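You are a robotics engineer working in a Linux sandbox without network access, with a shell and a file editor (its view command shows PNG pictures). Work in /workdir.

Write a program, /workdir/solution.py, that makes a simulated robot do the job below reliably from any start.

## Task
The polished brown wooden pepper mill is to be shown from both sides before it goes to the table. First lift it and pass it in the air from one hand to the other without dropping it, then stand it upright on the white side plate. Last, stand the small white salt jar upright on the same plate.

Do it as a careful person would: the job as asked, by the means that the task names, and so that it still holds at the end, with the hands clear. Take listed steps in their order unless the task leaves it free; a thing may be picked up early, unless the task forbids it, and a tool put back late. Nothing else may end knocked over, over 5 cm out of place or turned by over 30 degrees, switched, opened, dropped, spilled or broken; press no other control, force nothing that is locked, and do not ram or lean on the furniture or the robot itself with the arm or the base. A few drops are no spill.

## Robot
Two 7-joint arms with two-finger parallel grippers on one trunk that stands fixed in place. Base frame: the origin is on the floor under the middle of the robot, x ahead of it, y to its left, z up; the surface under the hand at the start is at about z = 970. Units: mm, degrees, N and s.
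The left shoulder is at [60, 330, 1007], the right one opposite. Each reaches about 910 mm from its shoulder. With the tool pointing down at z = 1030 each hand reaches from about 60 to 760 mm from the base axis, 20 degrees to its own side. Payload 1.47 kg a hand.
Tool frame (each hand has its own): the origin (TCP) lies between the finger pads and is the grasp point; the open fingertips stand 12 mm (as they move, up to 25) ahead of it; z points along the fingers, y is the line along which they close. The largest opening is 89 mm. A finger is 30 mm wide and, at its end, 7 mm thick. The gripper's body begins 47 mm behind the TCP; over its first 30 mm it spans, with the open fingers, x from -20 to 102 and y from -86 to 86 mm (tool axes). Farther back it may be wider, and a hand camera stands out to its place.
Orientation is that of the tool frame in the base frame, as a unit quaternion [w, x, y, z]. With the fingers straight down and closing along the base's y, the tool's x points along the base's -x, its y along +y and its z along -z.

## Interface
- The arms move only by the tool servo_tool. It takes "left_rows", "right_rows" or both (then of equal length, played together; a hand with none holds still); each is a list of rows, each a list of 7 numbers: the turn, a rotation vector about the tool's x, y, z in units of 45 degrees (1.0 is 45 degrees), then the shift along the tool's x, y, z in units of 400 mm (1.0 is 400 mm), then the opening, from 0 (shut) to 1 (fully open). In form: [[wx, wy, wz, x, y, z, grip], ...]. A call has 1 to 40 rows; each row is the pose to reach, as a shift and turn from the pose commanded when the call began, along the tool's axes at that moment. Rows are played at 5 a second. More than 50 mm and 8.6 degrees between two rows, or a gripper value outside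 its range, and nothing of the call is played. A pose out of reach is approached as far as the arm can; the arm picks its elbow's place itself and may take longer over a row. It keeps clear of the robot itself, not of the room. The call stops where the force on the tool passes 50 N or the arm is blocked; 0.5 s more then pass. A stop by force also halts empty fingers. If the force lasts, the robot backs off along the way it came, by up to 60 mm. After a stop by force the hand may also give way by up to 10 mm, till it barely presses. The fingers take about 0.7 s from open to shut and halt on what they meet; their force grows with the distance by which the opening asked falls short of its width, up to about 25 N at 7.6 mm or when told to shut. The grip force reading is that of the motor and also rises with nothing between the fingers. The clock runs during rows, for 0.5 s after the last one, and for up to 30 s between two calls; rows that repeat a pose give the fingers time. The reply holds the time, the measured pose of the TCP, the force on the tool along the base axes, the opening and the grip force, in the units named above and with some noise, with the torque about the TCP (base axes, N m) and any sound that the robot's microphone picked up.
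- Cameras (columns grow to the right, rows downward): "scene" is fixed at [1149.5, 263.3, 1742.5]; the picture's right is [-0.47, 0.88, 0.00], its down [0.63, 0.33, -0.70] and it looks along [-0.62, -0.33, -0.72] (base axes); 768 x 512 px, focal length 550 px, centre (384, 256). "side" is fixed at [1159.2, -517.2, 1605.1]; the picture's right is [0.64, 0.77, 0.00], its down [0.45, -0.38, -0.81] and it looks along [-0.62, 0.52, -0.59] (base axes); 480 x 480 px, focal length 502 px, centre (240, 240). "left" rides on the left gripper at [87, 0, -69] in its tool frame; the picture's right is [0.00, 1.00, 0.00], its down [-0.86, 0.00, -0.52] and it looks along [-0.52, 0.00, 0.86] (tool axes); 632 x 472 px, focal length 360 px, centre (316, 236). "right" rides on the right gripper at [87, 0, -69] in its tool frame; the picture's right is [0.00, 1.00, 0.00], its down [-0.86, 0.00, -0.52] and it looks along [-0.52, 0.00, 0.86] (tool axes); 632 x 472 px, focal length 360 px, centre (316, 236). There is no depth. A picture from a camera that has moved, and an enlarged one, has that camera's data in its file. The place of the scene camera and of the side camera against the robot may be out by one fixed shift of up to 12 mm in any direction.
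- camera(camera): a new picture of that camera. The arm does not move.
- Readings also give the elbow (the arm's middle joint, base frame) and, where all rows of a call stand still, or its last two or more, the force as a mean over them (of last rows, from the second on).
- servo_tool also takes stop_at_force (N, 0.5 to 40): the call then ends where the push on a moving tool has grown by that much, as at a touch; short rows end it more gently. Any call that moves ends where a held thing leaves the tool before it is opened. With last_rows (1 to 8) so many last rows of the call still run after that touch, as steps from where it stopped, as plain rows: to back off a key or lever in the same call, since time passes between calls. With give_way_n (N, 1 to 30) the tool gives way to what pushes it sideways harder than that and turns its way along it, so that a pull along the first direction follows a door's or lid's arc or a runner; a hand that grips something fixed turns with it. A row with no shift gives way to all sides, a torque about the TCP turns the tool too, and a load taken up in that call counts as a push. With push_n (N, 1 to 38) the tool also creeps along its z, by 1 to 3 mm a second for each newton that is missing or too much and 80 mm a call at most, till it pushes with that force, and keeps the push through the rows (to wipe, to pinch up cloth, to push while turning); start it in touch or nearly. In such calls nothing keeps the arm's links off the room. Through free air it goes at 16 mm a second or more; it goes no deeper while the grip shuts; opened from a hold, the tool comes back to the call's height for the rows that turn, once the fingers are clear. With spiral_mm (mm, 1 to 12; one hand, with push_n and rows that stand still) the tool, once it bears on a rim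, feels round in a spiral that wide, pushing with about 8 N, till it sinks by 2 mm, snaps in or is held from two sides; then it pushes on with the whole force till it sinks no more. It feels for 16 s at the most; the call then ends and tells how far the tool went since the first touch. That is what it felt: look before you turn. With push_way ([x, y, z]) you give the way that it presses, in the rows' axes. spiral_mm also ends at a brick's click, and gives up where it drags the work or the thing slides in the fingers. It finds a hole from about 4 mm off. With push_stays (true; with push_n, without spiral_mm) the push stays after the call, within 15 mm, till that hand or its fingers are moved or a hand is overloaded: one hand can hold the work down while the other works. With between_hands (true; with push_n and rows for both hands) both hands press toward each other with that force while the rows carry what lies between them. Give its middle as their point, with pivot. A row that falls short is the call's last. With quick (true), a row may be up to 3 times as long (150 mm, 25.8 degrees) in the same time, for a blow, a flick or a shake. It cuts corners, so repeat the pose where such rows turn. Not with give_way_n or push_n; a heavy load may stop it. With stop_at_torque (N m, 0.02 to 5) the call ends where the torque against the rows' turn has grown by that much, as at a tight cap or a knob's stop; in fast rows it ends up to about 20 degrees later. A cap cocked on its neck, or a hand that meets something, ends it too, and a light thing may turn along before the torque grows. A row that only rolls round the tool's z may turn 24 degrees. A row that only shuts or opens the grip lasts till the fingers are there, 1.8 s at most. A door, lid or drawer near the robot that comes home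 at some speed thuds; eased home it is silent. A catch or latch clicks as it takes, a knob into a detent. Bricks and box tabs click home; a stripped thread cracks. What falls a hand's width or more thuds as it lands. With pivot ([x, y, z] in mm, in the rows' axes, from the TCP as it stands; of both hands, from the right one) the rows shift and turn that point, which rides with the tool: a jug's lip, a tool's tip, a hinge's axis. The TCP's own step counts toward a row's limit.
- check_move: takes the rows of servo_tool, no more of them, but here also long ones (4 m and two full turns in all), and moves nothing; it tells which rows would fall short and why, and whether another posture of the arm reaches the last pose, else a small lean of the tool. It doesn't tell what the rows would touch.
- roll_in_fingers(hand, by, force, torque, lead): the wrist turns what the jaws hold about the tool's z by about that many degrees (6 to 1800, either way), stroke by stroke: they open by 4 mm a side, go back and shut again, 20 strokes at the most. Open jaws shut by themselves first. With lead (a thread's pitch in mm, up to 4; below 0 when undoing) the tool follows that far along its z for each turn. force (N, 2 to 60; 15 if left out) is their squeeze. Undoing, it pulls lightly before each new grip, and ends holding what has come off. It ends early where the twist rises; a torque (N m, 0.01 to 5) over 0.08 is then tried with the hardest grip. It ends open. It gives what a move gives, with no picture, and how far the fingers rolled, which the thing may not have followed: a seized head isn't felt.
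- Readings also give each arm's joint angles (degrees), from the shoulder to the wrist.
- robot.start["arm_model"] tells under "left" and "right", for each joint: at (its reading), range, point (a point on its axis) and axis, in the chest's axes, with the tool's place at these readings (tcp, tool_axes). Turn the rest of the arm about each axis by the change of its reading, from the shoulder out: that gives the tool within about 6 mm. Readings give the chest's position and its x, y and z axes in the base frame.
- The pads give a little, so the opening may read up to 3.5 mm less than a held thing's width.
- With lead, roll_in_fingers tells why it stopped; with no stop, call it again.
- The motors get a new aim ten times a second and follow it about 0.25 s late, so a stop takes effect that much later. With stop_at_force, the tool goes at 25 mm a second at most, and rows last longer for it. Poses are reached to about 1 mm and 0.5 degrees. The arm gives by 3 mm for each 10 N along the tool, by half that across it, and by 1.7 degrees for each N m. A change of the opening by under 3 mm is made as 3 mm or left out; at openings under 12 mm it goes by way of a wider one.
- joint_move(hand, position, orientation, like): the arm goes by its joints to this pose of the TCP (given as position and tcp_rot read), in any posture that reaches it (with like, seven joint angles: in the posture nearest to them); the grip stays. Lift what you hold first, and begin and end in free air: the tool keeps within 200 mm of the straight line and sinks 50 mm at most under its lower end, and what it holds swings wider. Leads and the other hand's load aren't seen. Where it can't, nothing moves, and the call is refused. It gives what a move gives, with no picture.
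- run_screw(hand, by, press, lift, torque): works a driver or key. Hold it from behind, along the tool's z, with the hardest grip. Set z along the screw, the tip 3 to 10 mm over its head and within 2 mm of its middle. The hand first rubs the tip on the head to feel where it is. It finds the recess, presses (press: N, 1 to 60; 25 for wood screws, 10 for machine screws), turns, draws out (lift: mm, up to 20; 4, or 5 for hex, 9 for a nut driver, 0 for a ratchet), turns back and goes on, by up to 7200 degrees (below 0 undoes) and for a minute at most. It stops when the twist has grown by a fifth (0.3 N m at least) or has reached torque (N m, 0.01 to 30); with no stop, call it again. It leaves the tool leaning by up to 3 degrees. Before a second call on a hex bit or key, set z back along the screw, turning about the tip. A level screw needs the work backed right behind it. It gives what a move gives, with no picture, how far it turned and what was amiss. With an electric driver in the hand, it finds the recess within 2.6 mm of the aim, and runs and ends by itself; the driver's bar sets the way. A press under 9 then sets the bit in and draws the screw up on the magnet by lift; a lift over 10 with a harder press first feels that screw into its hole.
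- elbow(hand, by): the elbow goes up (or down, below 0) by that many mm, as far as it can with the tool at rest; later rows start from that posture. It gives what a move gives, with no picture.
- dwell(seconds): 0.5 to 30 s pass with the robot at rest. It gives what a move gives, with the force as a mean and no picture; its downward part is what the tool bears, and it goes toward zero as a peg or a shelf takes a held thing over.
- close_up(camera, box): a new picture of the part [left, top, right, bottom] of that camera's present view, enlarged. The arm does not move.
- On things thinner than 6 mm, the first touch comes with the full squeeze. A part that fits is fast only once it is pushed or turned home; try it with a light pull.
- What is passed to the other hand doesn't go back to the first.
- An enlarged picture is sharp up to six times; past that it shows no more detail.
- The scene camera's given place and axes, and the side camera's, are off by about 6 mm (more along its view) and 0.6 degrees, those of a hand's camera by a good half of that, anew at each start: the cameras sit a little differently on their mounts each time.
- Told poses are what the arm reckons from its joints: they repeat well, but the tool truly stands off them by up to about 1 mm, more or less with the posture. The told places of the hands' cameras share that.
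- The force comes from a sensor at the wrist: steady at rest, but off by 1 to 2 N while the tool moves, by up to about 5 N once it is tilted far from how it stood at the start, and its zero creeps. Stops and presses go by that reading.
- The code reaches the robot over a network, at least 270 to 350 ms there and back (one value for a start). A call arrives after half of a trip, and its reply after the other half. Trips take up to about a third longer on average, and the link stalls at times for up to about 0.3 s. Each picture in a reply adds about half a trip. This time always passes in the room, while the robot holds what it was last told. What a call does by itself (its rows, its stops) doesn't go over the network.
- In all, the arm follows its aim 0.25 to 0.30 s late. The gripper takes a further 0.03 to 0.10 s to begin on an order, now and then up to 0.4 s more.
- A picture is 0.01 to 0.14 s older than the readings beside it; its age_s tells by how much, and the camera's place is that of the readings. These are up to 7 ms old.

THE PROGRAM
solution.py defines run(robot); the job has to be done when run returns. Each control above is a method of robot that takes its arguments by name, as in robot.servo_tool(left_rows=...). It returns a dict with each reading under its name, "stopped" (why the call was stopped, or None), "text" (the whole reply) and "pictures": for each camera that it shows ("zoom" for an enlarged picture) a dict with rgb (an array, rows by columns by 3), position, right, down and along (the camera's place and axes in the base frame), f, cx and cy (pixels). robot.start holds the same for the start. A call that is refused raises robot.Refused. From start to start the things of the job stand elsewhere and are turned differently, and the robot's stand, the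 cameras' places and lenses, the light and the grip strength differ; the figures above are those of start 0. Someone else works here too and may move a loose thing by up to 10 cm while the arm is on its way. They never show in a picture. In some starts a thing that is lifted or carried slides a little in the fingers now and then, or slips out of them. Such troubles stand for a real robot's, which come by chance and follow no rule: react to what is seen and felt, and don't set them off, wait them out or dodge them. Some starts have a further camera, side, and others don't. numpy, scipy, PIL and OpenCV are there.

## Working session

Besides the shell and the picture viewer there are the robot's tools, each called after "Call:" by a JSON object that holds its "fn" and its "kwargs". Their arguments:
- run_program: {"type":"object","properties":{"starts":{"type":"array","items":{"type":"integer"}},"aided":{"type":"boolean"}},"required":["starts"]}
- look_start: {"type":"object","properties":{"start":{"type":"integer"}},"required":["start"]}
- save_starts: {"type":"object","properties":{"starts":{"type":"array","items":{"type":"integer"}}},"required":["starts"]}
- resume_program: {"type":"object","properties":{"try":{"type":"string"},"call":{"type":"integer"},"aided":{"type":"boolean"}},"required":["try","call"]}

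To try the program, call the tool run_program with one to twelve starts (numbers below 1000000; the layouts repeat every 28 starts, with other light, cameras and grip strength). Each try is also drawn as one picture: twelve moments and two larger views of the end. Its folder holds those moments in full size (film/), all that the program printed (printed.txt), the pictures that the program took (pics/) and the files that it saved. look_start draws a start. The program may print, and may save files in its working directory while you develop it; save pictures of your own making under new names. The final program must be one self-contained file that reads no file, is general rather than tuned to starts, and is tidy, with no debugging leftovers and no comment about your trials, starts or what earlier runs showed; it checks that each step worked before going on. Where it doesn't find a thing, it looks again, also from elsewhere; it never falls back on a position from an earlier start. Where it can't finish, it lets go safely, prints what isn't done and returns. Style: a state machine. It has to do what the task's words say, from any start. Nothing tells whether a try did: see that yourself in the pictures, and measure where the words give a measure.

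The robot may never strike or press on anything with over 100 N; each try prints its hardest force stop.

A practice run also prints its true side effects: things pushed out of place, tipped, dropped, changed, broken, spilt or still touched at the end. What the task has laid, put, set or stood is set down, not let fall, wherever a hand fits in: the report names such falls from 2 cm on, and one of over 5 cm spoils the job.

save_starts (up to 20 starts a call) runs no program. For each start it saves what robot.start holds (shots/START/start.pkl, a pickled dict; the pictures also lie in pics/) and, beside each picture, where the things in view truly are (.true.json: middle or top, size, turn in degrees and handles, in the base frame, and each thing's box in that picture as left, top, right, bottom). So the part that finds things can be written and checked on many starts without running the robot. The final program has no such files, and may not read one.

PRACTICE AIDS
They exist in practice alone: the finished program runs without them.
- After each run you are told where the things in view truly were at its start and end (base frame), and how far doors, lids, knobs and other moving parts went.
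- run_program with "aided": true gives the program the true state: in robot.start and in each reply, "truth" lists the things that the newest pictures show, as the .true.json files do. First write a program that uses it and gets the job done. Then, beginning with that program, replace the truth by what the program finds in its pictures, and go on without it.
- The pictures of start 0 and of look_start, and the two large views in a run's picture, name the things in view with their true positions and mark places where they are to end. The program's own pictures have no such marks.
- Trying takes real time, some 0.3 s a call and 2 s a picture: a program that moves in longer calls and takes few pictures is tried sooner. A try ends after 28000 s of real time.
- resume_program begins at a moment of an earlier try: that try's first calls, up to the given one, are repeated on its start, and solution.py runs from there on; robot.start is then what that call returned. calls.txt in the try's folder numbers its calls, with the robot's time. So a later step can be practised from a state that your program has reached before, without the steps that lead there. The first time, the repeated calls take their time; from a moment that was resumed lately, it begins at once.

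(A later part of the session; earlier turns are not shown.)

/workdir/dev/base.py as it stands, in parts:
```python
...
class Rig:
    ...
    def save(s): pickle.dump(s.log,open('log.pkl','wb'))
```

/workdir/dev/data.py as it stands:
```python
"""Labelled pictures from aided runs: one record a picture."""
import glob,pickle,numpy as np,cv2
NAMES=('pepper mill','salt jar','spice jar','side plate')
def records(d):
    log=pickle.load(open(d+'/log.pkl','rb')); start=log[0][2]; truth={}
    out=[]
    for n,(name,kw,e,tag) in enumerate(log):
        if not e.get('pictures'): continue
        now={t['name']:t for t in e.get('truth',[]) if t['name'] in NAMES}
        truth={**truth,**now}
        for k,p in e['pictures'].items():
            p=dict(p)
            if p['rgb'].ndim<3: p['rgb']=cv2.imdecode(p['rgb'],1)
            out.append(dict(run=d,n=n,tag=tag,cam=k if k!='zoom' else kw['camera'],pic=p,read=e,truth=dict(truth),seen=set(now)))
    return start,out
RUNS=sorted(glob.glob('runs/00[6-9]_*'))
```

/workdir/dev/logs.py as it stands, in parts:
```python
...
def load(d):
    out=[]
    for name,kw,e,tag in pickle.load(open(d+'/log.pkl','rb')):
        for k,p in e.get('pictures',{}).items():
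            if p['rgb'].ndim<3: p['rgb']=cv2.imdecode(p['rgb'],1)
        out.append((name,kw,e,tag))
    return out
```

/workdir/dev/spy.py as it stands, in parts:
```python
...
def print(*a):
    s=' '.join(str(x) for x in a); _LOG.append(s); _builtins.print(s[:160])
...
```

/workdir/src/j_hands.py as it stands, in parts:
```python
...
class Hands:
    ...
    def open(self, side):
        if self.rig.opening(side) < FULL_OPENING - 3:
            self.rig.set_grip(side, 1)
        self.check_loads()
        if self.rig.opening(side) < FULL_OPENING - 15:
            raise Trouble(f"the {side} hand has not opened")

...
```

Call:
{"fn": "run_program", "kwargs": {"starts": [0,1,2,3,4,5,6,7,8,9,10,11], "aided": true}}

```text
start 0: the program ran to its end; ended at 212 s after 124 calls; force stops 0; side effects: none; picture: runs/013_start0/film.png
truly, at the start (base frame, mm): pepper mill middle [440.0, 9.0, 1060.0], turned -51.0 degrees; side plate middle [838.0, -118.0, 980.0], turned 134.0 degrees; salt jar middle [703.0, 170.0, 1013.0], turned 52.0 degrees
truly, at the end (base frame, mm): pepper mill middle [866.0, -99.0, 1066.0], turned -127.0 degrees; side plate middle [838.0, -118.0, 980.0], turned 134.0 degrees; salt jar middle [801.0, -119.0, 1019.0], turned 32.0 degrees
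FAULTS [('drop', 'LIFT', 'pepper', 1, 0.4, True)]
Trouble in LIFT: the pepper mill has slipped out of the fingers
Done: the pepper mill was passed, and it stands on the plate with the salt jar.

start 1: the program ran to its end; ended at 237 s after 129 calls; force stops 0; side effects: none; picture: runs/013_start1/film.png
truly, at the start (base frame, mm): pepper mill middle [255.0, -74.0, 1060.0], turned 133.0 degrees; side plate middle [534.0, 80.0, 980.0], turned 126.0 degrees; salt jar middle [368.0, -115.0, 1013.0], turned -124.0 degrees; lid middle [368.0, -115.0, 1051.0], turned -124.0 degrees; lid middle [554.0, -323.0, 1064.0], turned -45.0 degrees; spice jar middle [554.0, -323.0, 1020.0], turned -45.0 degrees
truly, at the end (base frame, mm): pepper mill middle [537.0, 116.0, 1066.0], turned -172.0 degrees; side plate middle [534.0, 80.0, 980.0], turned 126.0 degrees; salt jar middle [537.0, 39.0, 1019.0], turned -136.0 degrees; lid middle [554.0, -323.0, 1064.0], turned -45.0 degrees; spice jar middle [554.0, -323.0, 1020.0], turned -45.0 degrees
truly, parts that move: island drawer slides from 0 (shut) to 410 (open) mm: 0 at the start, 0 to 0 on the way, 0 at the end
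FAULTS [('drop', 'LIFT', 'pepper', 1, 0.8, True)]
Trouble in LIFT: the pepper mill has slipped out of the fingers
Done: the pepper mill was passed, and it stands on the plate with the salt jar.

start 2: the program ran to its end; ended at 232 s after 125 calls; force stops 0; side effects: paprika tipped; paprika was pushed out of place; picture: runs/013_start2/film.png
truly, at the start (base frame, mm): pepper mill middle [506.0, -314.0, 1060.0], turned -108.0 degrees; side plate middle [645.0, 78.0, 980.0], turned 139.0 degrees; salt jar middle [437.0, -27.0, 1013.0], turned 7.0 degrees; lid middle [437.0, -27.0, 1051.0], turned 7.0 degrees
truly, at the end (base frame, mm): pepper mill middle [674.0, 99.0, 1066.0], turned 14.0 degrees; side plate middle [645.0, 78.0, 980.0], turned 139.0 degrees; salt jar middle [609.0, 61.0, 1019.0], turned -70.0 degrees
FAULTS [('drop', 'PRESENT', 'pepper', 1, 0.5, True)]
Trouble in PRESENT: the pepper mill has slipped out of the fingers
Done: the pepper mill was passed, and it stands on the plate with the salt jar.

start 3: the program ran to its end; ended at 244 s after 131 calls; force stops 0; side effects: none; picture: runs/013_start3/film.png
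truly, at the start (base frame, mm): pepper mill middle [377.0, 170.0, 1060.0], turned 67.0 degrees; side plate middle [803.0, 40.0, 980.0], turned 4.0 degrees; salt jar middle [404.0, 4.0, 1013.0], turned -148.0 degrees; lid middle [404.0, 4.0, 1051.0], turned -148.0 degrees; lid middle [658.0, -148.0, 1064.0], turned -45.0 degrees; spice jar middle [658.0, -148.0, 1020.0], turned -45.0 degrees
truly, at the end (base frame, mm): pepper mill middle [822.0, 73.0, 1066.0], turned 169.0 degrees; side plate middle [803.0, 40.0, 980.0], turned 4.0 degrees; salt jar middle [768.0, 25.0, 1019.0], turned 165.0 degrees
FAULTS [('drop', 'CARRY', 'pepper', 1, 0.4, True)]
Trouble in CARRY: the pepper mill has slipped out of the fingers
Done: the pepper mill was passed, and it stands on the plate with the salt jar.

start 4: the program ran to its end; ended at 198 s after 105 calls; force stops 0; side effects: pepper mill tipped; pepper mill was dropped, not set down; picture: runs/013_start4/film.png
truly, at the start (base frame, mm): pepper mill middle [283.0, 68.0, 1060.0], turned 170.0 degrees; side plate middle [632.0, 67.0, 980.0], turned 59.0 degrees; salt jar middle [473.0, 272.0, 1013.0], turned -164.0 degrees; lid middle [506.0, -110.0, 1064.0], turned -45.0 degrees; spice jar middle [506.0, -110.0, 1020.0], turned -45.0 degrees; lid middle [473.0, 272.0, 1051.0], turned -164.0 degrees
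truly, at the end (base frame, mm): pepper mill middle [748.0, -18.0, 1007.0], turned -114.0 degrees; side plate middle [632.0, 67.0, 980.0], turned 59.0 degrees; salt jar middle [473.0, 272.0, 1013.0], turned -164.0 degrees; lid middle [473.0, 272.0, 1051.0], turned -164.0 degrees; lid middle [506.0, -110.0, 1064.0], turned -45.0 degrees; spice jar middle [506.0, -110.0, 1020.0], turned -45.0 degrees
FAULTS [('drop', 'CARRY', 'pepper', 1, 0.9, True)]
Trouble in CARRY: the pepper mill has slipped out of the fingers
Trouble in APPROACH: the left arm finds no clear way
Trouble in APPROACH: the left arm finds no clear way
Trouble in APPROACH: the left arm finds no clear way
Trouble in APPROACH: the left arm finds no clear way
Trouble in APPROACH: the left arm finds no clear way
Trouble in APPROACH: the left arm finds no clear way
Trouble in APPROACH: the left arm finds no clear way
Trouble in APPROACH: the left arm finds no clear way
Trouble in APPROACH: the left arm finds no clear way
Trouble in APPROACH: the left arm finds no clear way
Trouble in APPROACH: the left arm finds no clear way
Trouble in APPROACH: the left arm finds no clear way
Not done: standing the pepper mill on the plate; standing the salt jar on the plate.

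start 5: the program ran to its end; ended at 164 s after 98 calls; force stops 0; side effects: pepper mill was dropped, not set down; picture: runs/013_start5/film.png
truly, at the start (base frame, mm): pepper mill middle [341.0, -89.0, 1060.0], turned 47.0 degrees; side plate middle [620.0, 205.0, 980.0], turned 101.0 degrees; salt jar middle [379.0, 14.0, 1013.0], turned 127.0 degrees; lid middle [379.0, 14.0, 1051.0], turned 127.0 degrees; lid middle [556.0, -89.0, 1064.0], turned -45.0 degrees; spice jar middle [556.0, -89.0, 1020.0], turned -45.0 degrees
truly, at the end (base frame, mm): pepper mill middle [651.0, 223.0, 1066.0], turned 141.0 degrees; side plate middle [620.0, 205.0, 980.0], turned 101.0 degrees; salt jar middle [591.0, 182.0, 1019.0], turned 64.0 degrees; lid middle [591.0, 182.0, 1058.0], turned 64.0 degrees; lid middle [556.0, -89.0, 1064.0], turned -45.0 degrees
truly, parts that move: island drawer slides from 0 (shut) to 410 (open) mm: 0 at the start, 0 to 0 on the way, 0 at the end
FAULTS [('drop', 'SET_DOWN', 'pepper', 2, 0.4, True)]
Done: the pepper mill was passed, and it stands on the plate with the salt jar.

start 6: the program ran to its end; ended at 341 s after 128 calls; force stops 0; side effects: salt/cap on the floor; salt broken; spilled 80 ml or g; salt/cap was pushed out of place; salt was dropped, not set down; something was spilt; picture: runs/013_start6/film.png
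truly, at the start (base frame, mm): pepper mill middle [455.0, -146.0, 1060.0], turned -122.0 degrees; side plate middle [728.0, 210.0, 980.0], turned -45.0 degrees; salt jar middle [474.0, 241.0, 1013.0], turned 60.0 degrees; lid middle [559.0, -92.0, 1064.0], turned -45.0 degrees; spice jar middle [559.0, -92.0, 1020.0], turned -45.0 degrees; lid middle [474.0, 241.0, 1051.0], turned 60.0 degrees
truly, at the end (base frame, mm): pepper mill middle [744.0, 177.0, 1066.0], turned -54.0 degrees; side plate middle [728.0, 210.0, 980.0], turned -45.0 degrees; salt jar middle [22519.0, -14693.0, -59993.0], turned 13.0 degrees; lid middle [559.0, -92.0, 1064.0], turned -45.0 degrees
FAULTS [('drop', 'LIFT', 'salt', 1, 0.8, True)]
Trouble in LIFT: the salt jar has slipped out of the fingers
Trouble in SEARCH: the left arm finds no clear way
Trouble in SURVEY: the left arm finds no clear way
Trouble in SURVEY: the left arm finds no clear way
Trouble in SURVEY: the left arm finds no clear way
Trouble in SURVEY: the left arm finds no clear way
Trouble in SURVEY: the left arm finds no clear way
Trouble in SURVEY: the left arm finds no clear way
Trouble in SURVEY: the left arm finds no clear way
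Trouble in SURVEY: the left arm finds no clear way
Trouble in SURVEY: the left arm finds no clear way
Trouble in SURVEY: the left arm finds no clear way
Trouble in SURVEY: the left arm finds no clear way
Not done: standing the salt jar on the plate.

start 7: the program ran to its end; ended at 278 s after 148 calls; force stops 0; side effects: none; picture: runs/013_start7/film.png
truly, at the start (base frame, mm): pepper mill middle [433.0, -243.0, 1060.0], turned 119.0 degrees; side plate middle [845.0, -98.0, 980.0], turned 81.0 degrees; salt jar middle [581.0, 175.0, 1013.0], turned -41.0 degrees; lid middle [581.0, 175.0, 1051.0], turned -41.0 degrees; lid middle [670.0, -274.0, 1064.0], turned -45.0 degrees; spice jar middle [670.0, -274.0, 1020.0], turned -45.0 degrees
truly, at the end (base frame, mm): pepper mill middle [885.0, -103.0, 1066.0], turned 26.0 degrees; side plate middle [845.0, -98.0, 980.0], turned 81.0 degrees; salt jar middle [816.0, -78.0, 1019.0], turned 104.0 degrees
FAULTS [('drop', 'CARRY', 'salt', 1, 0.5, True)]
Trouble in CARRY: the salt jar has slipped out of the fingers
Done: the pepper mill was passed, and it stands on the plate with the salt jar.

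start 8: the program ran to its end; ended at 247 s after 126 calls; force stops 0; side effects: none; picture: runs/013_start8/film.png
truly, at the start (base frame, mm): pepper mill middle [429.0, 58.0, 1060.0], turned 15.0 degrees; side plate middle [750.0, -28.0, 980.0], turned 150.0 degrees; salt jar middle [356.0, -184.0, 1013.0], turned 116.0 degrees; lid middle [356.0, -184.0, 1051.0], turned 116.0 degrees; lid middle [641.0, -245.0, 1064.0], turned -45.0 degrees; spice jar middle [641.0, -245.0, 1020.0], turned -45.0 degrees
truly, at the end (base frame, mm): pepper mill middle [781.0, -45.0, 1066.0], turned 91.0 degrees; side plate middle [750.0, -28.0, 980.0], turned 150.0 degrees; salt jar middle [715.0, -14.0, 1019.0], turned -125.0 degrees; lid middle [641.0, -245.0, 1064.0], turned -45.0 degrees
truly, parts that move: island drawer slides from 0 (shut) to 410 (open) mm: 0 at the start, 0 to 0 on the way, 0 at the end
FAULTS [('drop', 'CARRY', 'salt', 1, 0.3, True)]
Trouble in CARRY: the salt jar has slipped out of the fingers
Done: the pepper mill was passed, and it stands on the plate with the salt jar.

start 9: the program ran to its end; ended at 208 s after 132 calls; force stops 0; side effects: salt was dropped, not set down; salt jar was let fall 10 cm into its place; picture: runs/013_start9/film.png
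truly, at the start (base frame, mm): pepper mill middle [458.0, -218.0, 1060.0], turned -17.0 degrees; side plate middle [617.0, -22.0, 980.0], turned -69.0 degrees; salt jar middle [314.0, -89.0, 1013.0], turned -146.0 degrees; lid middle [314.0, -89.0, 1051.0], turned -146.0 degrees; lid middle [567.0, -239.0, 1064.0], turned -45.0 degrees; spice jar middle [567.0, -239.0, 1020.0], turned -45.0 degrees
truly, at the end (base frame, mm): pepper mill middle [648.0, -3.0, 1066.0], turned 43.0 degrees; side plate middle [617.0, -22.0, 980.0], turned -69.0 degrees; salt jar middle [581.0, -20.0, 1019.0], turned 135.0 degrees; lid middle [567.0, -239.0, 1064.0], turned -45.0 degrees; spice jar middle [567.0, -239.0, 1020.0], turned -45.0 degrees
FAULTS [('drop', 'SET_DOWN', 'salt', 2, 0.2, True)]
Trouble in SET_DOWN: the salt jar has slipped out of the fingers
Done: the pepper mill was passed, and it stands on the plate with the salt jar.

start 10: the program ran to its end; ended at 224 s after 110 calls; force stops 0; side effects: pepper mill was dropped, not set down; picture: runs/013_start10/film.png
truly, at the start (base frame, mm): pepper mill middle [436.0, 81.0, 1060.0], turned 164.0 degrees; side plate middle [653.0, 45.0, 980.0], turned 23.0 degrees; salt jar middle [506.0, -238.0, 1013.0], turned -1.0 degrees; lid middle [506.0, -238.0, 1051.0], turned -1.0 degrees; lid middle [650.0, -254.0, 1064.0], turned -45.0 degrees
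truly, at the end (base frame, mm): pepper mill middle [686.0, 27.0, 1066.0], turned 6.0 degrees; side plate middle [653.0, 45.0, 980.0], turned 23.0 degrees; salt jar middle [618.0, 61.0, 1019.0], turned 40.0 degrees; lid middle [650.0, -254.0, 1064.0], turned -45.0 degrees
FAULTS [('drop', 'PRESENT', 'pepper', 1, 0.7, True), ('noside',)]
Trouble in PRESENT: the pepper mill has slipped out of the fingers
Done: the pepper mill was passed, and it stands on the plate with the salt jar.

start 11: the program ran to its end; ended at 385 s after 119 calls; force stops 0; side effects: salt tipped; salt was dropped, not set down; picture: runs/013_start11/film.png
truly, at the start (base frame, mm): pepper mill middle [257.0, -8.0, 1060.0], turned -16.0 degrees; side plate middle [691.0, 148.0, 980.0], turned -48.0 degrees; salt jar middle [398.0, 112.0, 1013.0], turned -160.0 degrees; lid middle [398.0, 112.0, 1051.0], turned -160.0 degrees; lid middle [667.0, -139.0, 1064.0], turned -45.0 degrees; spice jar middle [667.0, -139.0, 1020.0], turned -45.0 degrees
truly, at the end (base frame, mm): pepper mill middle [709.0, 117.0, 1066.0], turned -29.0 degrees; side plate middle [691.0, 148.0, 980.0], turned -48.0 degrees; salt jar middle [669.0, 156.0, 1000.0], turned -75.0 degrees
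FAULTS [('drop', 'CARRY', 'salt', 1, 0.45, True), ('noside',)]
Trouble in CARRY: the salt jar has slipped out of the fingers
Trouble in APPROACH: the left arm finds no clear way
Trouble in APPROACH: the left arm finds no clear way
Trouble in APPROACH: the left arm finds no clear way
Trouble in APPROACH: the left arm finds no clear way
Trouble in APPROACH: the left arm finds no clear way
Trouble in APPROACH: the left arm finds no clear way
Trouble in APPROACH: the left arm finds no clear way
Trouble in APPROACH: the left arm finds no clear way
Trouble in APPROACH: the left arm finds no clear way
Trouble in APPROACH: the left arm finds no clear way
Trouble in APPROACH: the left arm finds no clear way
Trouble in APPROACH: the left arm finds no clear way
Not done: standing the salt jar on the plate.
```

```bash
cd /workdir && grep -n "FAULT" -A60 runs/013_start6/dbg.txt | cut -c1-230 | sed -n 60,140p; echo; grep -n "== SEARCH" -A40 runs/013_start6/dbg.txt | cut -c1-230 | head -70
```

```text
60-  #37 dwell left t=57.1 p=[554.6, 51.7, 1183.4] q=[22, 18, -22, 85, 75, 101, -106] F=[-2.2, 0.9, -1.0] w=49.6 g=27.4 stop=None 
61-  #37 dwell right t=57.1 p=[553.6, 46.1, 1250.0] q=[15, 8, 14, 79, 34, 64, -54] F=[0.9, -0.1, -2.4] w=47.1 g=27.7 stop=None 
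--
114:   FAULT drop LIFT salt
115-  #78 servo_tool left t=123.4 p=[471.4, 240.0, 1158.0] q=[23, -36, -23, 135, 40, 53, -76] F=[-1.4, -0.3, -0.7] w=0.0 g=22.4 stop=None ['heard: crash, thud, thud']
116-Trouble in LIFT: the salt jar has slipped out of the fingers
117-== RECOVER #78 t=123.4 ('salt jar', 'left', Grip(height=50, pitch=35, short=4, cost=0.3, flipped=False))
118-  #79 dwell left t=126.3 p=[471.4, 240.0, 1158.0] q=[23, -36, -23, 135, 40, 53, -76] F=[-1.5, -0.4, -0.7] w=0.0 g=22.6 stop=None 
119-  #79 dwell right t=126.3 p=[340.1, -329.8, 1370.0] q=[-11, -57, -10, 120, 39, 70, -47] F=[-0.4, 0.7, -2.6] w=88.7 g=0.1 stop=None 
120-  #80 servo_tool left t=128.3 p=[471.4, 240.0, 1158.0] q=[23, -36, -23, 135, 40, 53, -76] F=[-1.5, -0.3, -0.7] w=88.7 g=0.0 stop=None 
121-  #81 servo_tool left t=130.8 p=[434.4, 299.4, 1205.9] q=[18, -41, -27, 129, 34, 66, -73] F=[-1.2, -0.8, -0.5] w=88.7 g=0.1 stop=None 
122-  #82 servo_tool left t=132.2 p=[434.1, 298.6, 1220.5] q=[18, -41, -27, 126, 34, 67, -71] F=[-1.6, -0.5, -0.4] w=88.7 g=0.1 stop=None 
123-== SURVEY #82 t=132.2 ('salt jar', 'left', Grip(height=50, pitch=35, short=4, cost=0.3, flipped=False))
124-   plan left of 1: cost 0.3 az -30 at [340.0, 330.0, 1370.0] 0.0s
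125-  #83 servo_tool left t=134.5 p=[340.1, 330.7, 1369.2] q=[0, -59, -12, 122, 30, 65, -41] F=[-1.9, -0.1, -0.5] w=88.7 g=0.1 stop=None 
126-   see side plate: [729.0, 206.0, 980.0] ax  ev 2.56 err 3.5 truth-diff [1.0, -4.0, -0.0] tilt 0 0.1s
127-   see pepper mill: [745.0, 173.0, 1066.0] ax  ev 1.97 err 3.5 truth-diff [1.0, -4.0, 0.0] tilt 0 0.0s
128-   see spice jar: [561.0, -96.0, 1021.0] ax  ev 1.17 err 3.3 truth-diff [2.0, -4.0, 1.0] tilt 0 0.0s
129-   see salt jar: NONE 25.7s
130-== SEARCH #87 t=134.5 ('salt jar', 'left', Grip(height=50, pitch=35, short=4, cost=0.3, flipped=False))
131-   plan left of 1: cost 0.5 az -10 at [480.0, 170.0, 1370.0] 0.0s
132-  #88 servo_tool left t=164.8 p=[480.1, 170.4, 1370.8] q=[-18, -32, 26, 98, 15, 61, -1] F=[-1.6, 0.1, -0.4] w=88.7 g=0.1 stop=None 
133-   see side plate: [729.0, 208.0, 980.0] ax  ev 2.55 err 3.3 truth-diff [1.0, -2.0, 0.0] tilt 0 0.1s
134-   see pepper mill: [747.0, 175.0, 1066.0] ax  ev 1.94 err 3.3 truth-diff [3.0, -2.0, 0.0] tilt 0 0.1s
135-   see spice jar: [558.0, -96.0, 1022.0] ax  ev 1.18 err 3.1 truth-diff [-1.0, -4.0, 2.0] tilt 0 0.0s
136-   see salt jar: NONE 25.4s
137-   plan left of 1: cost 0.4 az -30 at [340.0, 330.0, 1370.0] 0.0s
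138-  #93 servo_tool left t=195.0 p=[340.2, 329.2, 1368.4] q=[2, -60, -12, 122, 28, 64, -40] F=[-2.4, -0.3, 0.1] w=88.7 g=0.1 stop=None 
139-   plan right of 1: cost 0.6 az 10 at [480.0, -170.0, 1370.0] 0.0s
140-  #94 servo_tool right t=197.5 p=[481.2, -169.9, 1370.1] q=[-28, -35, 30, 98, 23, 62, -6] F=[-0.3, 0.6, -2.1] w=88.7 g=0.0 stop=None 
141-   see side plate: [729.0, 207.0, 980.0] ax  ev 2.57 err 3.3 truth-diff [1.0, -3.0, 0.0] tilt 0 0.0s
142-   see pepper mill: [746.0, 174.0, 1066.0] ax  ev 2.03 err 3.3 truth-diff [2.0, -3.0, 0.0] tilt 0 0.0s
143-   see spice jar: [560.0, -98.0, 1022.0] ax  ev 0.94 err 4.5 truth-diff [1.0, -6.0, 2.0] tilt 0 0.0s
144-   see salt jar: NONE 26.0s
145-   plan right of 1: cost 0.4 az 30 at [340.0, -330.0, 1370.0] 0.0s
146-  #99 servo_tool right t=227.9 p=[338.1, -330.1, 1369.2] q=[-6, -58, -11, 122, 35, 68, -45] F=[-0.6, 0.6, -2.2] w=88.7 g=0.1 stop=None 
147-   plan left of 1: cost 3.6 az -20 at [380.0, 90.0, 1400.0] 0.0s
148-  #100 servo_tool left t=230.8 p=[379.3, 90.2, 1399.0] q=[21, 12, 40, 26, -25, 126, 21] F=[-1.0, -0.7, -0.3] w=88.7 g=0.3 stop=None 
149-   see side plate: [729.0, 208.0, 980.0] ax  ev 2.20 err 3.4 truth-diff [1.0, -2.0, 0.0] tilt 0 0.1s
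150-   see pepper mill: [741.0, 172.0, 1066.0] ax  ev 1.57 err 4.7 truth-diff [-3.0, -5.0, 0.0] tilt 0 0.0s
151-   see spice jar: [561.0, -95.0, 1021.0] ax  ev 1.07 err 3.1 truth-diff [2.0, -3.0, 1.0] tilt 0 0.0s
152-   see salt jar: NONE 19.4s
153-   plan left of 1: cost 0.8 az -30 at [340.0, 330.0, 1370.0] 0.0s
154-  #105 servo_tool left t=255.2 p=[340.5, 330.4, 1372.3] q=[17, -63, -16, 122, 13, 60, -28] F=[-2.4, -0.2, -0.9] w=88.7 g=0.1 stop=None 
155-   plan right of 1: cost 3.8 az 20 at [380.0, -90.0, 1400.0] 0.0s
156-  #106 servo_tool right t=258.4 p=[380.2, -90.6, 1398.3] q=[18, 12, 42, 27, -25, 125, 21] F=[-0.7, -0.5, -0.8] w=88.7 g=0.1 stop=None 
157-   see side plate: [729.0, 207.0, 980.0] ax  ev 1.92 err 4.3 truth-diff [1.0, -3.0, -0.0] tilt 0 0.1s
158-   see pepper mill: [747.0, 173.0, 1066.0] ax  ev 1.42 err 4.3 truth-diff [3.0, -4.0, 0.0] tilt 0 0.0s
159-   see spice jar: [559.0, -98.0, 1022.0] ax  ev 0.92 err 3.2 truth-diff [-0.0, -6.0, 2.0] tilt 0 0.0s
160-   see salt jar: NONE 17.8s
161-   plan right of 1: cost 0.8 az 30 at [340.0, -330.0, 1370.0] 0.0s
162-  #111 servo_tool right t=281.2 p=[341.5, -330.5, 1372.6] q=[16, -62, -16, 122, 16, 61, -30] F=[-0.8, 0.4, -2.7] w=88.7 g=0.0 stop=None 
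163-   plan left of 1: cost 5.7 az -70 at [600.0, 380.0, 1350.0] 0.0s
164-  #112 servo_tool left t=284.4 p=[599.6, 378.8, 1349.1] q=[136, -44, -100, 23, -1, 108, -55] F=[-1.8, -0.3, -0.2] w=88.7 g=0.1 stop=None 
165-   see side plate: [727.0, 207.0, 980.0] ax  ev 2.58 err 3.3 truth-diff [-1.0, -3.0, 0.0] tilt 0 0.1s
166-   see pepper mill: [745.0, 171.0, 1066.0] ax  ev 1.87 err 3.3 truth-diff [1.0, -6.0, -0.0] tilt 0 0.1s
167-   see spice jar: [558.0, -97.0, 1022.0] ax  ev 1.33 err 3.3 truth-diff [-1.0, -5.0, 2.0] tilt 0 0.0s
168-   see salt jar: NONE 19.6s
169-   plan left of 1: None 0.0s
170-   plan left of 1: None 0.0s
171-Trouble in SEARCH: the left arm finds no clear way
172-== RECOVER #116 t=284.4 ('salt jar', 'left', Grip(height=50, pitch=35, short=4, cost=0.3, flipped=False))
173-  #117 dwell left t=308.8 p=[599.4, 379.1, 1349.2] q=[135, -44, -100, 23, -1, 108, -55] F=[-1.5, -0.7, -0.5] w=88.7 g=0.0 stop=None 
174-  #117 dwell right t=308.8 p=[341.2, -329.7, 1372.2] q=[15, -62, -15, 122, 16, 60, -30] F=[-0.7, 0.5, -3.1] w=88.7 g=0.0 stop=None 

130:== SEARCH #87 t=134.5 ('salt jar', 'left', Grip(height=50, pitch=35, short=4, cost=0.3, flipped=False))
131-   plan left of 1: cost 0.5 az -10 at [480.0, 170.0, 1370.0] 0.0s
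132-  #88 servo_tool left t=164.8 p=[480.1, 170.4, 1370.8] q=[-18, -32, 26, 98, 15, 61, -1] F=[-1.6, 0.1, -0.4] w=88.7 g=0.1 stop=None 
133-   see side plate: [729.0, 208.0, 980.0] ax  ev 2.55 err 3.3 truth-diff [1.0, -2.0, 0.0] tilt 0 0.1s
134-   see pepper mill: [747.0, 175.0, 1066.0] ax  ev 1.94 err 3.3 truth-diff [3.0, -2.0, 0.0] tilt 0 0.1s
135-   see spice jar: [558.0, -96.0, 1022.0] ax  ev 1.18 err 3.1 truth-diff [-1.0, -4.0, 2.0] tilt 0 0.0s
136-   see salt jar: NONE 25.4s
137-   plan left of 1: cost 0.4 az -30 at [340.0, 330.0, 1370.0] 0.0s
138-  #93 servo_tool left t=195.0 p=[340.2, 329.2, 1368.4] q=[2, -60, -12, 122, 28, 64, -40] F=[-2.4, -0.3, 0.1] w=88.7 g=0.1 stop=None 
139-   plan right of 1: cost 0.6 az 10 at [480.0, -170.0, 1370.0] 0.0s
140-  #94 servo_tool right t=197.5 p=[481.2, -169.9, 1370.1] q=[-28, -35, 30, 98, 23, 62, -6] F=[-0.3, 0.6, -2.1] w=88.7 g=0.0 stop=None 
141-   see side plate: [729.0, 207.0, 980.0] ax  ev 2.57 err 3.3 truth-diff [1.0, -3.0, 0.0] tilt 0 0.0s
142-   see pepper mill: [746.0, 174.0, 1066.0] ax  ev 2.03 err 3.3 truth-diff [2.0, -3.0, 0.0] tilt 0 0.0s
143-   see spice jar: [560.0, -98.0, 1022.0] ax  ev 0.94 err 4.5 truth-diff [1.0, -6.0, 2.0] tilt 0 0.0s
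144-   see salt jar: NONE 26.0s
145-   plan right of 1: cost 0.4 az 30 at [340.0, -330.0, 1370.0] 0.0s
146-  #99 servo_tool right t=227.9 p=[338.1, -330.1, 1369.2] q=[-6, -58, -11, 122, 35, 68, -45] F=[-0.6, 0.6, -2.2] w=88.7 g=0.1 stop=None 
147-   plan left of 1: cost 3.6 az -20 at [380.0, 90.0, 1400.0] 0.0s
148-  #100 servo_tool left t=230.8 p=[379.3, 90.2, 1399.0] q=[21, 12, 40, 26, -25, 126, 21] F=[-1.0, -0.7, -0.3] w=88.7 g=0.3 stop=None 
149-   see side plate: [729.0, 208.0, 980.0] ax  ev 2.20 err 3.4 truth-diff [1.0, -2.0, 0.0] tilt 0 0.1s
150-   see pepper mill: [741.0, 172.0, 1066.0] ax  ev 1.57 err 4.7 truth-diff [-3.0, -5.0, 0.0] tilt 0 0.0s
151-   see spice jar: [561.0, -95.0, 1021.0] ax  ev 1.07 err 3.1 truth-diff [2.0, -3.0, 1.0] tilt 0 0.0s
152-   see salt jar: NONE 19.4s
153-   plan left of 1: cost 0.8 az -30 at [340.0, 330.0, 1370.0] 0.0s
154-  #105 servo_tool left t=255.2 p=[340.5, 330.4, 1372.3] q=[17, -63, -16, 122, 13, 60, -28] F=[-2.4, -0.2, -0.9] w=88.7 g=0.1 stop=None 
155-   plan right of 1: cost 3.8 az 20 at [380.0, -90.0, 1400.0] 0.0s
156-  #106 servo_tool right t=258.4 p=[380.2, -90.6, 1398.3] q=[18, 12, 42, 27, -25, 125, 21] F=[-0.7, -0.5, -0.8] w=88.7 g=0.1 stop=None 
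157-   see side plate: [729.0, 207.0, 980.0] ax  ev 1.92 err 4.3 truth-diff [1.0, -3.0, -0.0] tilt 0 0.1s
158-   see pepper mill: [747.0, 173.0, 1066.0] ax  ev 1.42 err 4.3 truth-diff [3.0, -4.0, 0.0] tilt 0 0.0s
159-   see spice jar: [559.0, -98.0, 1022.0] ax  ev 0.92 err 3.2 truth-diff [-0.0, -6.0, 2.0] tilt 0 0.0s
160-   see salt jar: NONE 17.8s
161-   plan right of 1: cost 0.8 az 30 at [340.0, -330.0, 1370.0] 0.0s
162-  #111 servo_tool right t=281.2 p=[341.5, -330.5, 1372.6] q=[16, -62, -16, 122, 16, 61, -30] F=[-0.8, 0.4, -2.7] w=88.7 g=0.0 stop=None 
163-   plan left of 1: cost 5.7 az -70 at [600.0, 380.0, 1350.0] 0.0s
164-  #112 servo_tool left t=284.4 p=[599.6, 378.8, 1349.1] q=[136, -44, -100, 23, -1, 108, -55] F=[-1.8, -0.3, -0.2] w=88.7 g=0.1 stop=None 
165-   see side plate: [727.0, 207.0, 980.0] ax  ev 2.58 err 3.3 truth-diff [-1.0, -3.0, 0.0] tilt 0 0.1s
166-   see pepper mill: [745.0, 171.0, 1066.0] ax  ev 1.87 err 3.3 truth-diff [1.0, -6.0, -0.0] tilt 0 0.1s
167-   see spice jar: [558.0, -97.0, 1022.0] ax  ev 1.33 err 3.3 truth-diff [-1.0, -5.0, 2.0] tilt 0 0.0s
168-   see salt jar: NONE 19.6s
169-   plan left of 1: None 0.0s
170-   plan left of 1: None 0.0s
```

View /workdir/runs/013_start2/film.png

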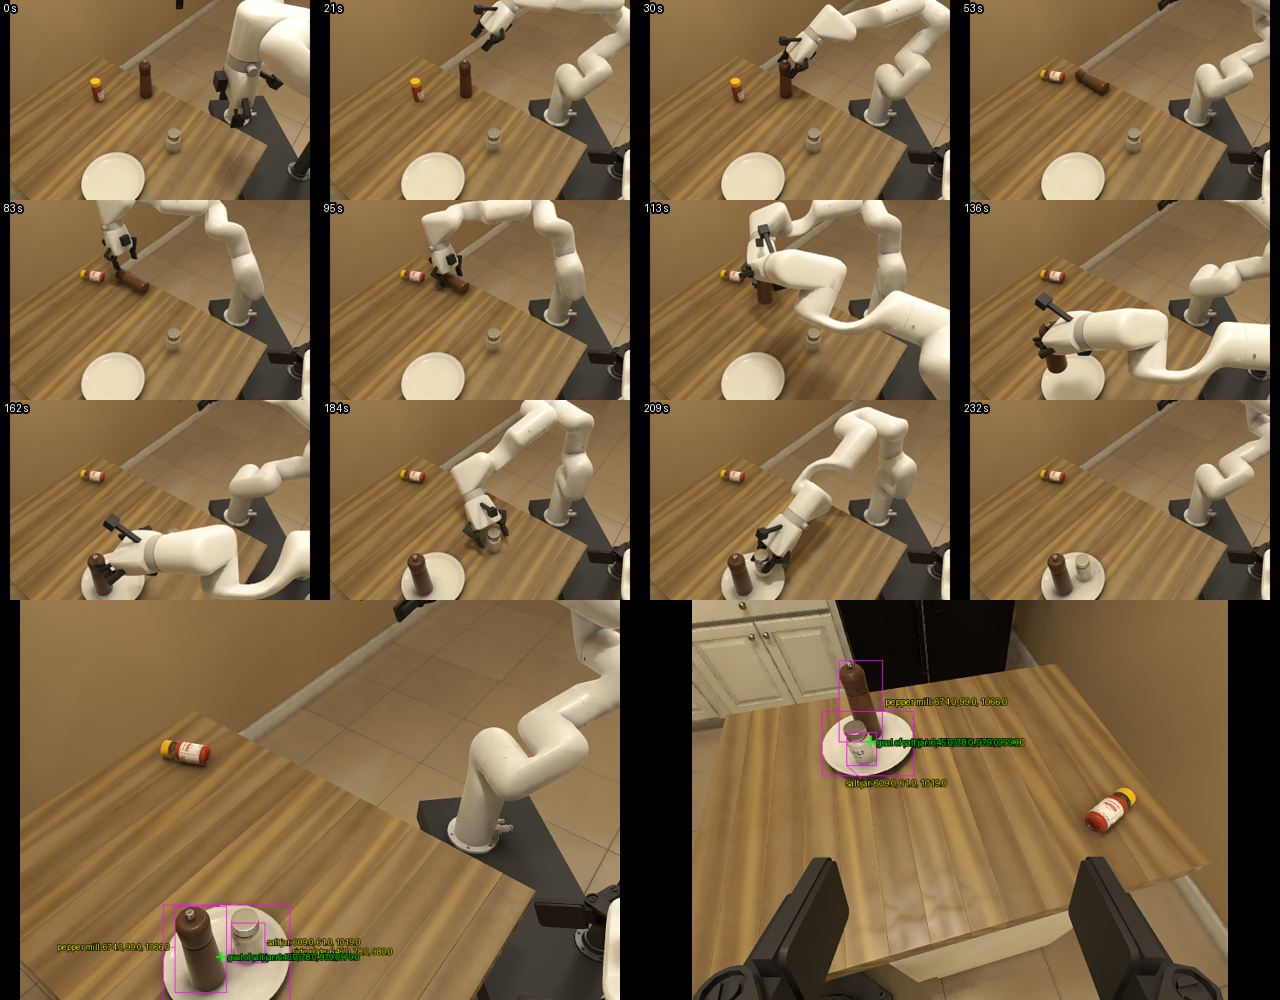

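```bash
cd /workdir && cat dev/mont.py | head -20; python - <<'E'
from PIL import Image, ImageDraw
import glob
W=Image.new('RGB',(7*288,4*192))
for s in range(28):
    p=sorted(glob.glob(f'shots/{s}/pics/*scene.png'))[0]
    im=Image.open(p).convert('RGB').resize((288,192)); ImageDraw.Draw(im).text((3,3),str(s),fill=(255,255,0))
    W.paste(im,((s%7)*288,(s//7)*192))
W.save('view/all_scene.png')
E
```

```text
import cv2, numpy as np, sys
def mont(files,out,cols,w=None,labels=None):
    ims=[]
    for k,f in enumerate(files):
        im=cv2.imread(f) if isinstance(f,str) else f.copy()
        if w: im=cv2.resize(im,(w,int(im.shape[0]*w/im.shape[1])),interpolation=cv2.INTER_AREA)
        if labels: cv2.putText(im,str(labels[k]),(5,18),0,0.6,(0,255,255),2)
        ims.append(im)
    H=max(i.shape[0] for i in ims);W=max(i.shape[1] for i in ims)
    rows=(len(ims)+cols-1)//cols
    M=np.zeros((rows*H,cols*W,3),np.uint8)
    for k,i in enumerate(ims): M[k//cols*H:k//cols*H+i.shape[0],k%cols*W:k%cols*W+i.shape[1]]=i
    cv2.imwrite(out,M)
if __name__=='__main__':
    mont([f'shots/{i}/pics/000_scene.png' for i in range(0,16)],'view/a.png',4,480,range(0,16))
    mont([f'shots/{i}/pics/000_scene.png' for i in range(16,32)],'view/b.png',4,480,range(16,32))
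```

View /workdir/view/all_scene.png

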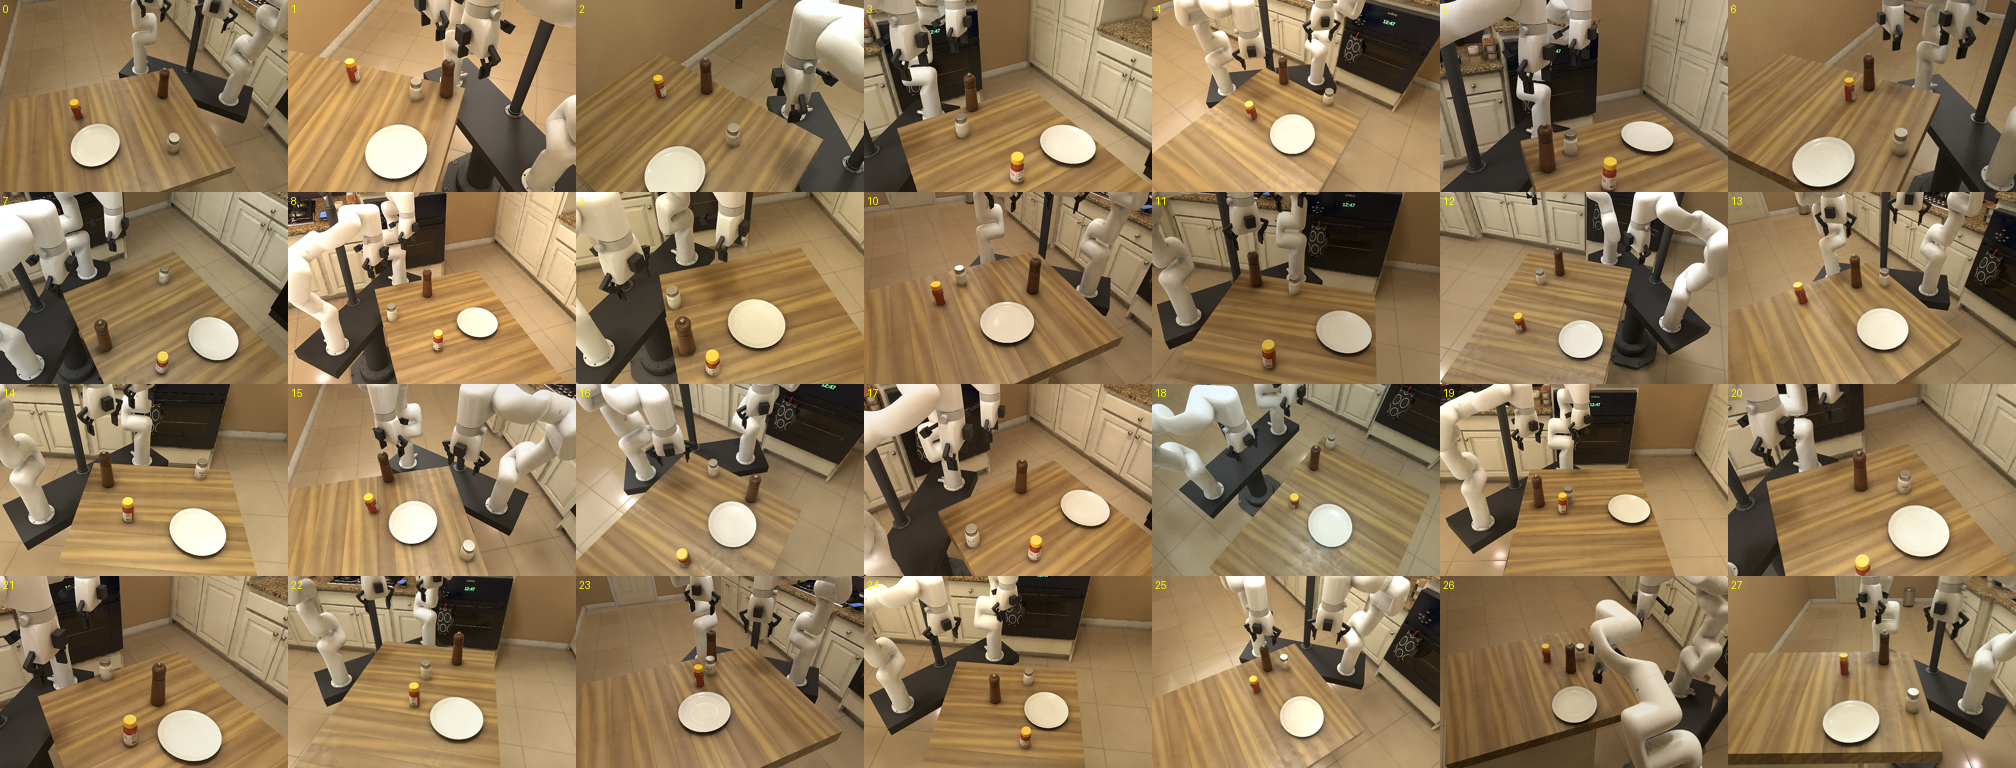

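```bash
cd /workdir && python - <<'E'
import json,glob,numpy as np
for s,pts in ((2,[(112,68),(200,5)]),(6,[(95,58),(160,10)]),(1,[(60,58),(125,5)])):
    p=sorted(glob.glob(f'shots/{s}/pics/*scene.json'))[0]; d=json.load(open(p))
    from PIL import Image
    w,h=Image.open(p[:-4]+'png').size
    P=[]
    for u,v in pts:
        u*=w/288; v*=h/192
        r=np.array(d['along'])+np.array(d['right'])*(u-d['cx'])/d['f']+np.array(d['down'])*(v-d['cy'])/d['f']
        e=np.array(d['position']); P.append(e+r*(50-e[2])/r[2])
    P=np.array(P)[:,:2]; t=(P[1]-P[0])/np.linalg.norm(P[1]-P[0]); n=np.array([-t[1],t[0]])
    print(s,P.round(), 'dist from right shoulder',abs((np.array([60,-330])-P[0])@n).round(), 'from (600,-400)',abs((np.array([600,-400])-P[0])@n).round())
E
cat dev/lib.py | head -30; cat dev/fk1.py
```

```text
2 [[  599. -1599.]
 [ -683. -2823.]] dist from right shoulder 1290.0 from (600,-400) 866.0
6 [[  379. -2264.]
 [-1123. -3746.]] dist from right shoulder 1602.0 from (600,-400) 1172.0
1 [[  420. -1772.]
 [ -652. -2495.]] dist from right shoulder 1397.0 from (600,-400) 1037.0
import sys; sys.path.insert(0,'dev')
import pickle,glob,time,os
from data import *
from mont import mont
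for f in ('a_head','c_arm','b_shapes','f_view','g_find'):
    if os.path.exists(f'src/{f}.py'): exec(open(f'src/{f}.py').read())
def true_pose(t): return thing_pose([*t['centre'][:2],t['foot_top_z'][0]])
def tool_of(rd,s):
    w,x,y,z=rd[s+'_tcp_rot']; a=Rotation.from_quat([x,y,z,w]).as_matrix(); return make_pose(rd[s+'_position'],a[:,2],a[:,0])
def views(d):
    start,R=records(d); arms={s:Arm(start,s) for s in SIDES}; wood={}
    for r in R:
        v=View(r['pic'],r['cam'] in SIDES,wood.get(r['cam'])); wood[r['cam']]=v.wood
        r['robot']=[arms[s].spheres(np.radians(r['read'][s+'_joint angles']),min(89,r['read'][s+'_grip_width'])) for s in SIDES]
        yield r,v
def blocked(r,v,sh):
    return v.blocked_by(r['robot']+[o.spheres(true_pose(r['truth'][o.name])) for o in (MILL,SALT,SPICE) if o is not sh and o.name in r['truth']])
def draw(v,rgb,shape,pose,col=(0,255,0),S=1):
    for line in shape.lines(pose[None],v.eye):
        px,e,l,w=v.edges(line,3)
        for p,ee,ww in zip(px[0],e[0],w[0]):
            if np.abs(p).max()>4000: continue
            cv2.circle(rgb,tuple(int(x*16) for x in (p+.5)*S-.5),20,((0,255,0) if ee>.4 else (0,255,255)) if ww>0 else (0,0,255),-1,cv2.LINE_AA,4)
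pc=lambda a:np.percentile(a,[0,2,10,50,90,98,100]).round(2).tolist() if len(a) else []
import sys; exec(open('dev/fake.py').read())
from collections import Counter
mode=sys.argv[1]; a,b=int(sys.argv[2]),int(sys.argv[3]); VERBOSE=len(sys.argv)>4; res=Counter(); t0=time.time()
for n in range(a,b):
    rng=np.random.default_rng(n); T=layout(n); ev=None; info={}
    if mode=='moved':
        while True:
            sh=SHAPES[rng.integers(4)]; U={**T,sh:shifted(T[sh],heading(rng.uniform(0,360))*rng.uniform(50,100))}
            if apart(U,10): T=U; info={sh.name:origin_of(U[sh])[:2].round().tolist()}; break
    if mode=='mill1': ev=fall(rng,MILL,['LIFT','PRESENT'][n//28%2],info)
    if mode=='mill2': ev=fall(rng,MILL,'CARRY',info)
    if mode=='salt': ev=fall(rng,SALT,['CARRY','LIFT'][n//28%2],info)
    ok,notes,tr,job=play(T,ev); res[ok,bool(notes)]+=1
    tr=[t for t in tr if 'slipped' not in t]
    if not ok or notes or tr: _print(n,ok,info,notes,dict(Counter(t[11:] for t in tr)),flush=True)
_print(mode,dict(res),round(time.time()-t0),'s')
```

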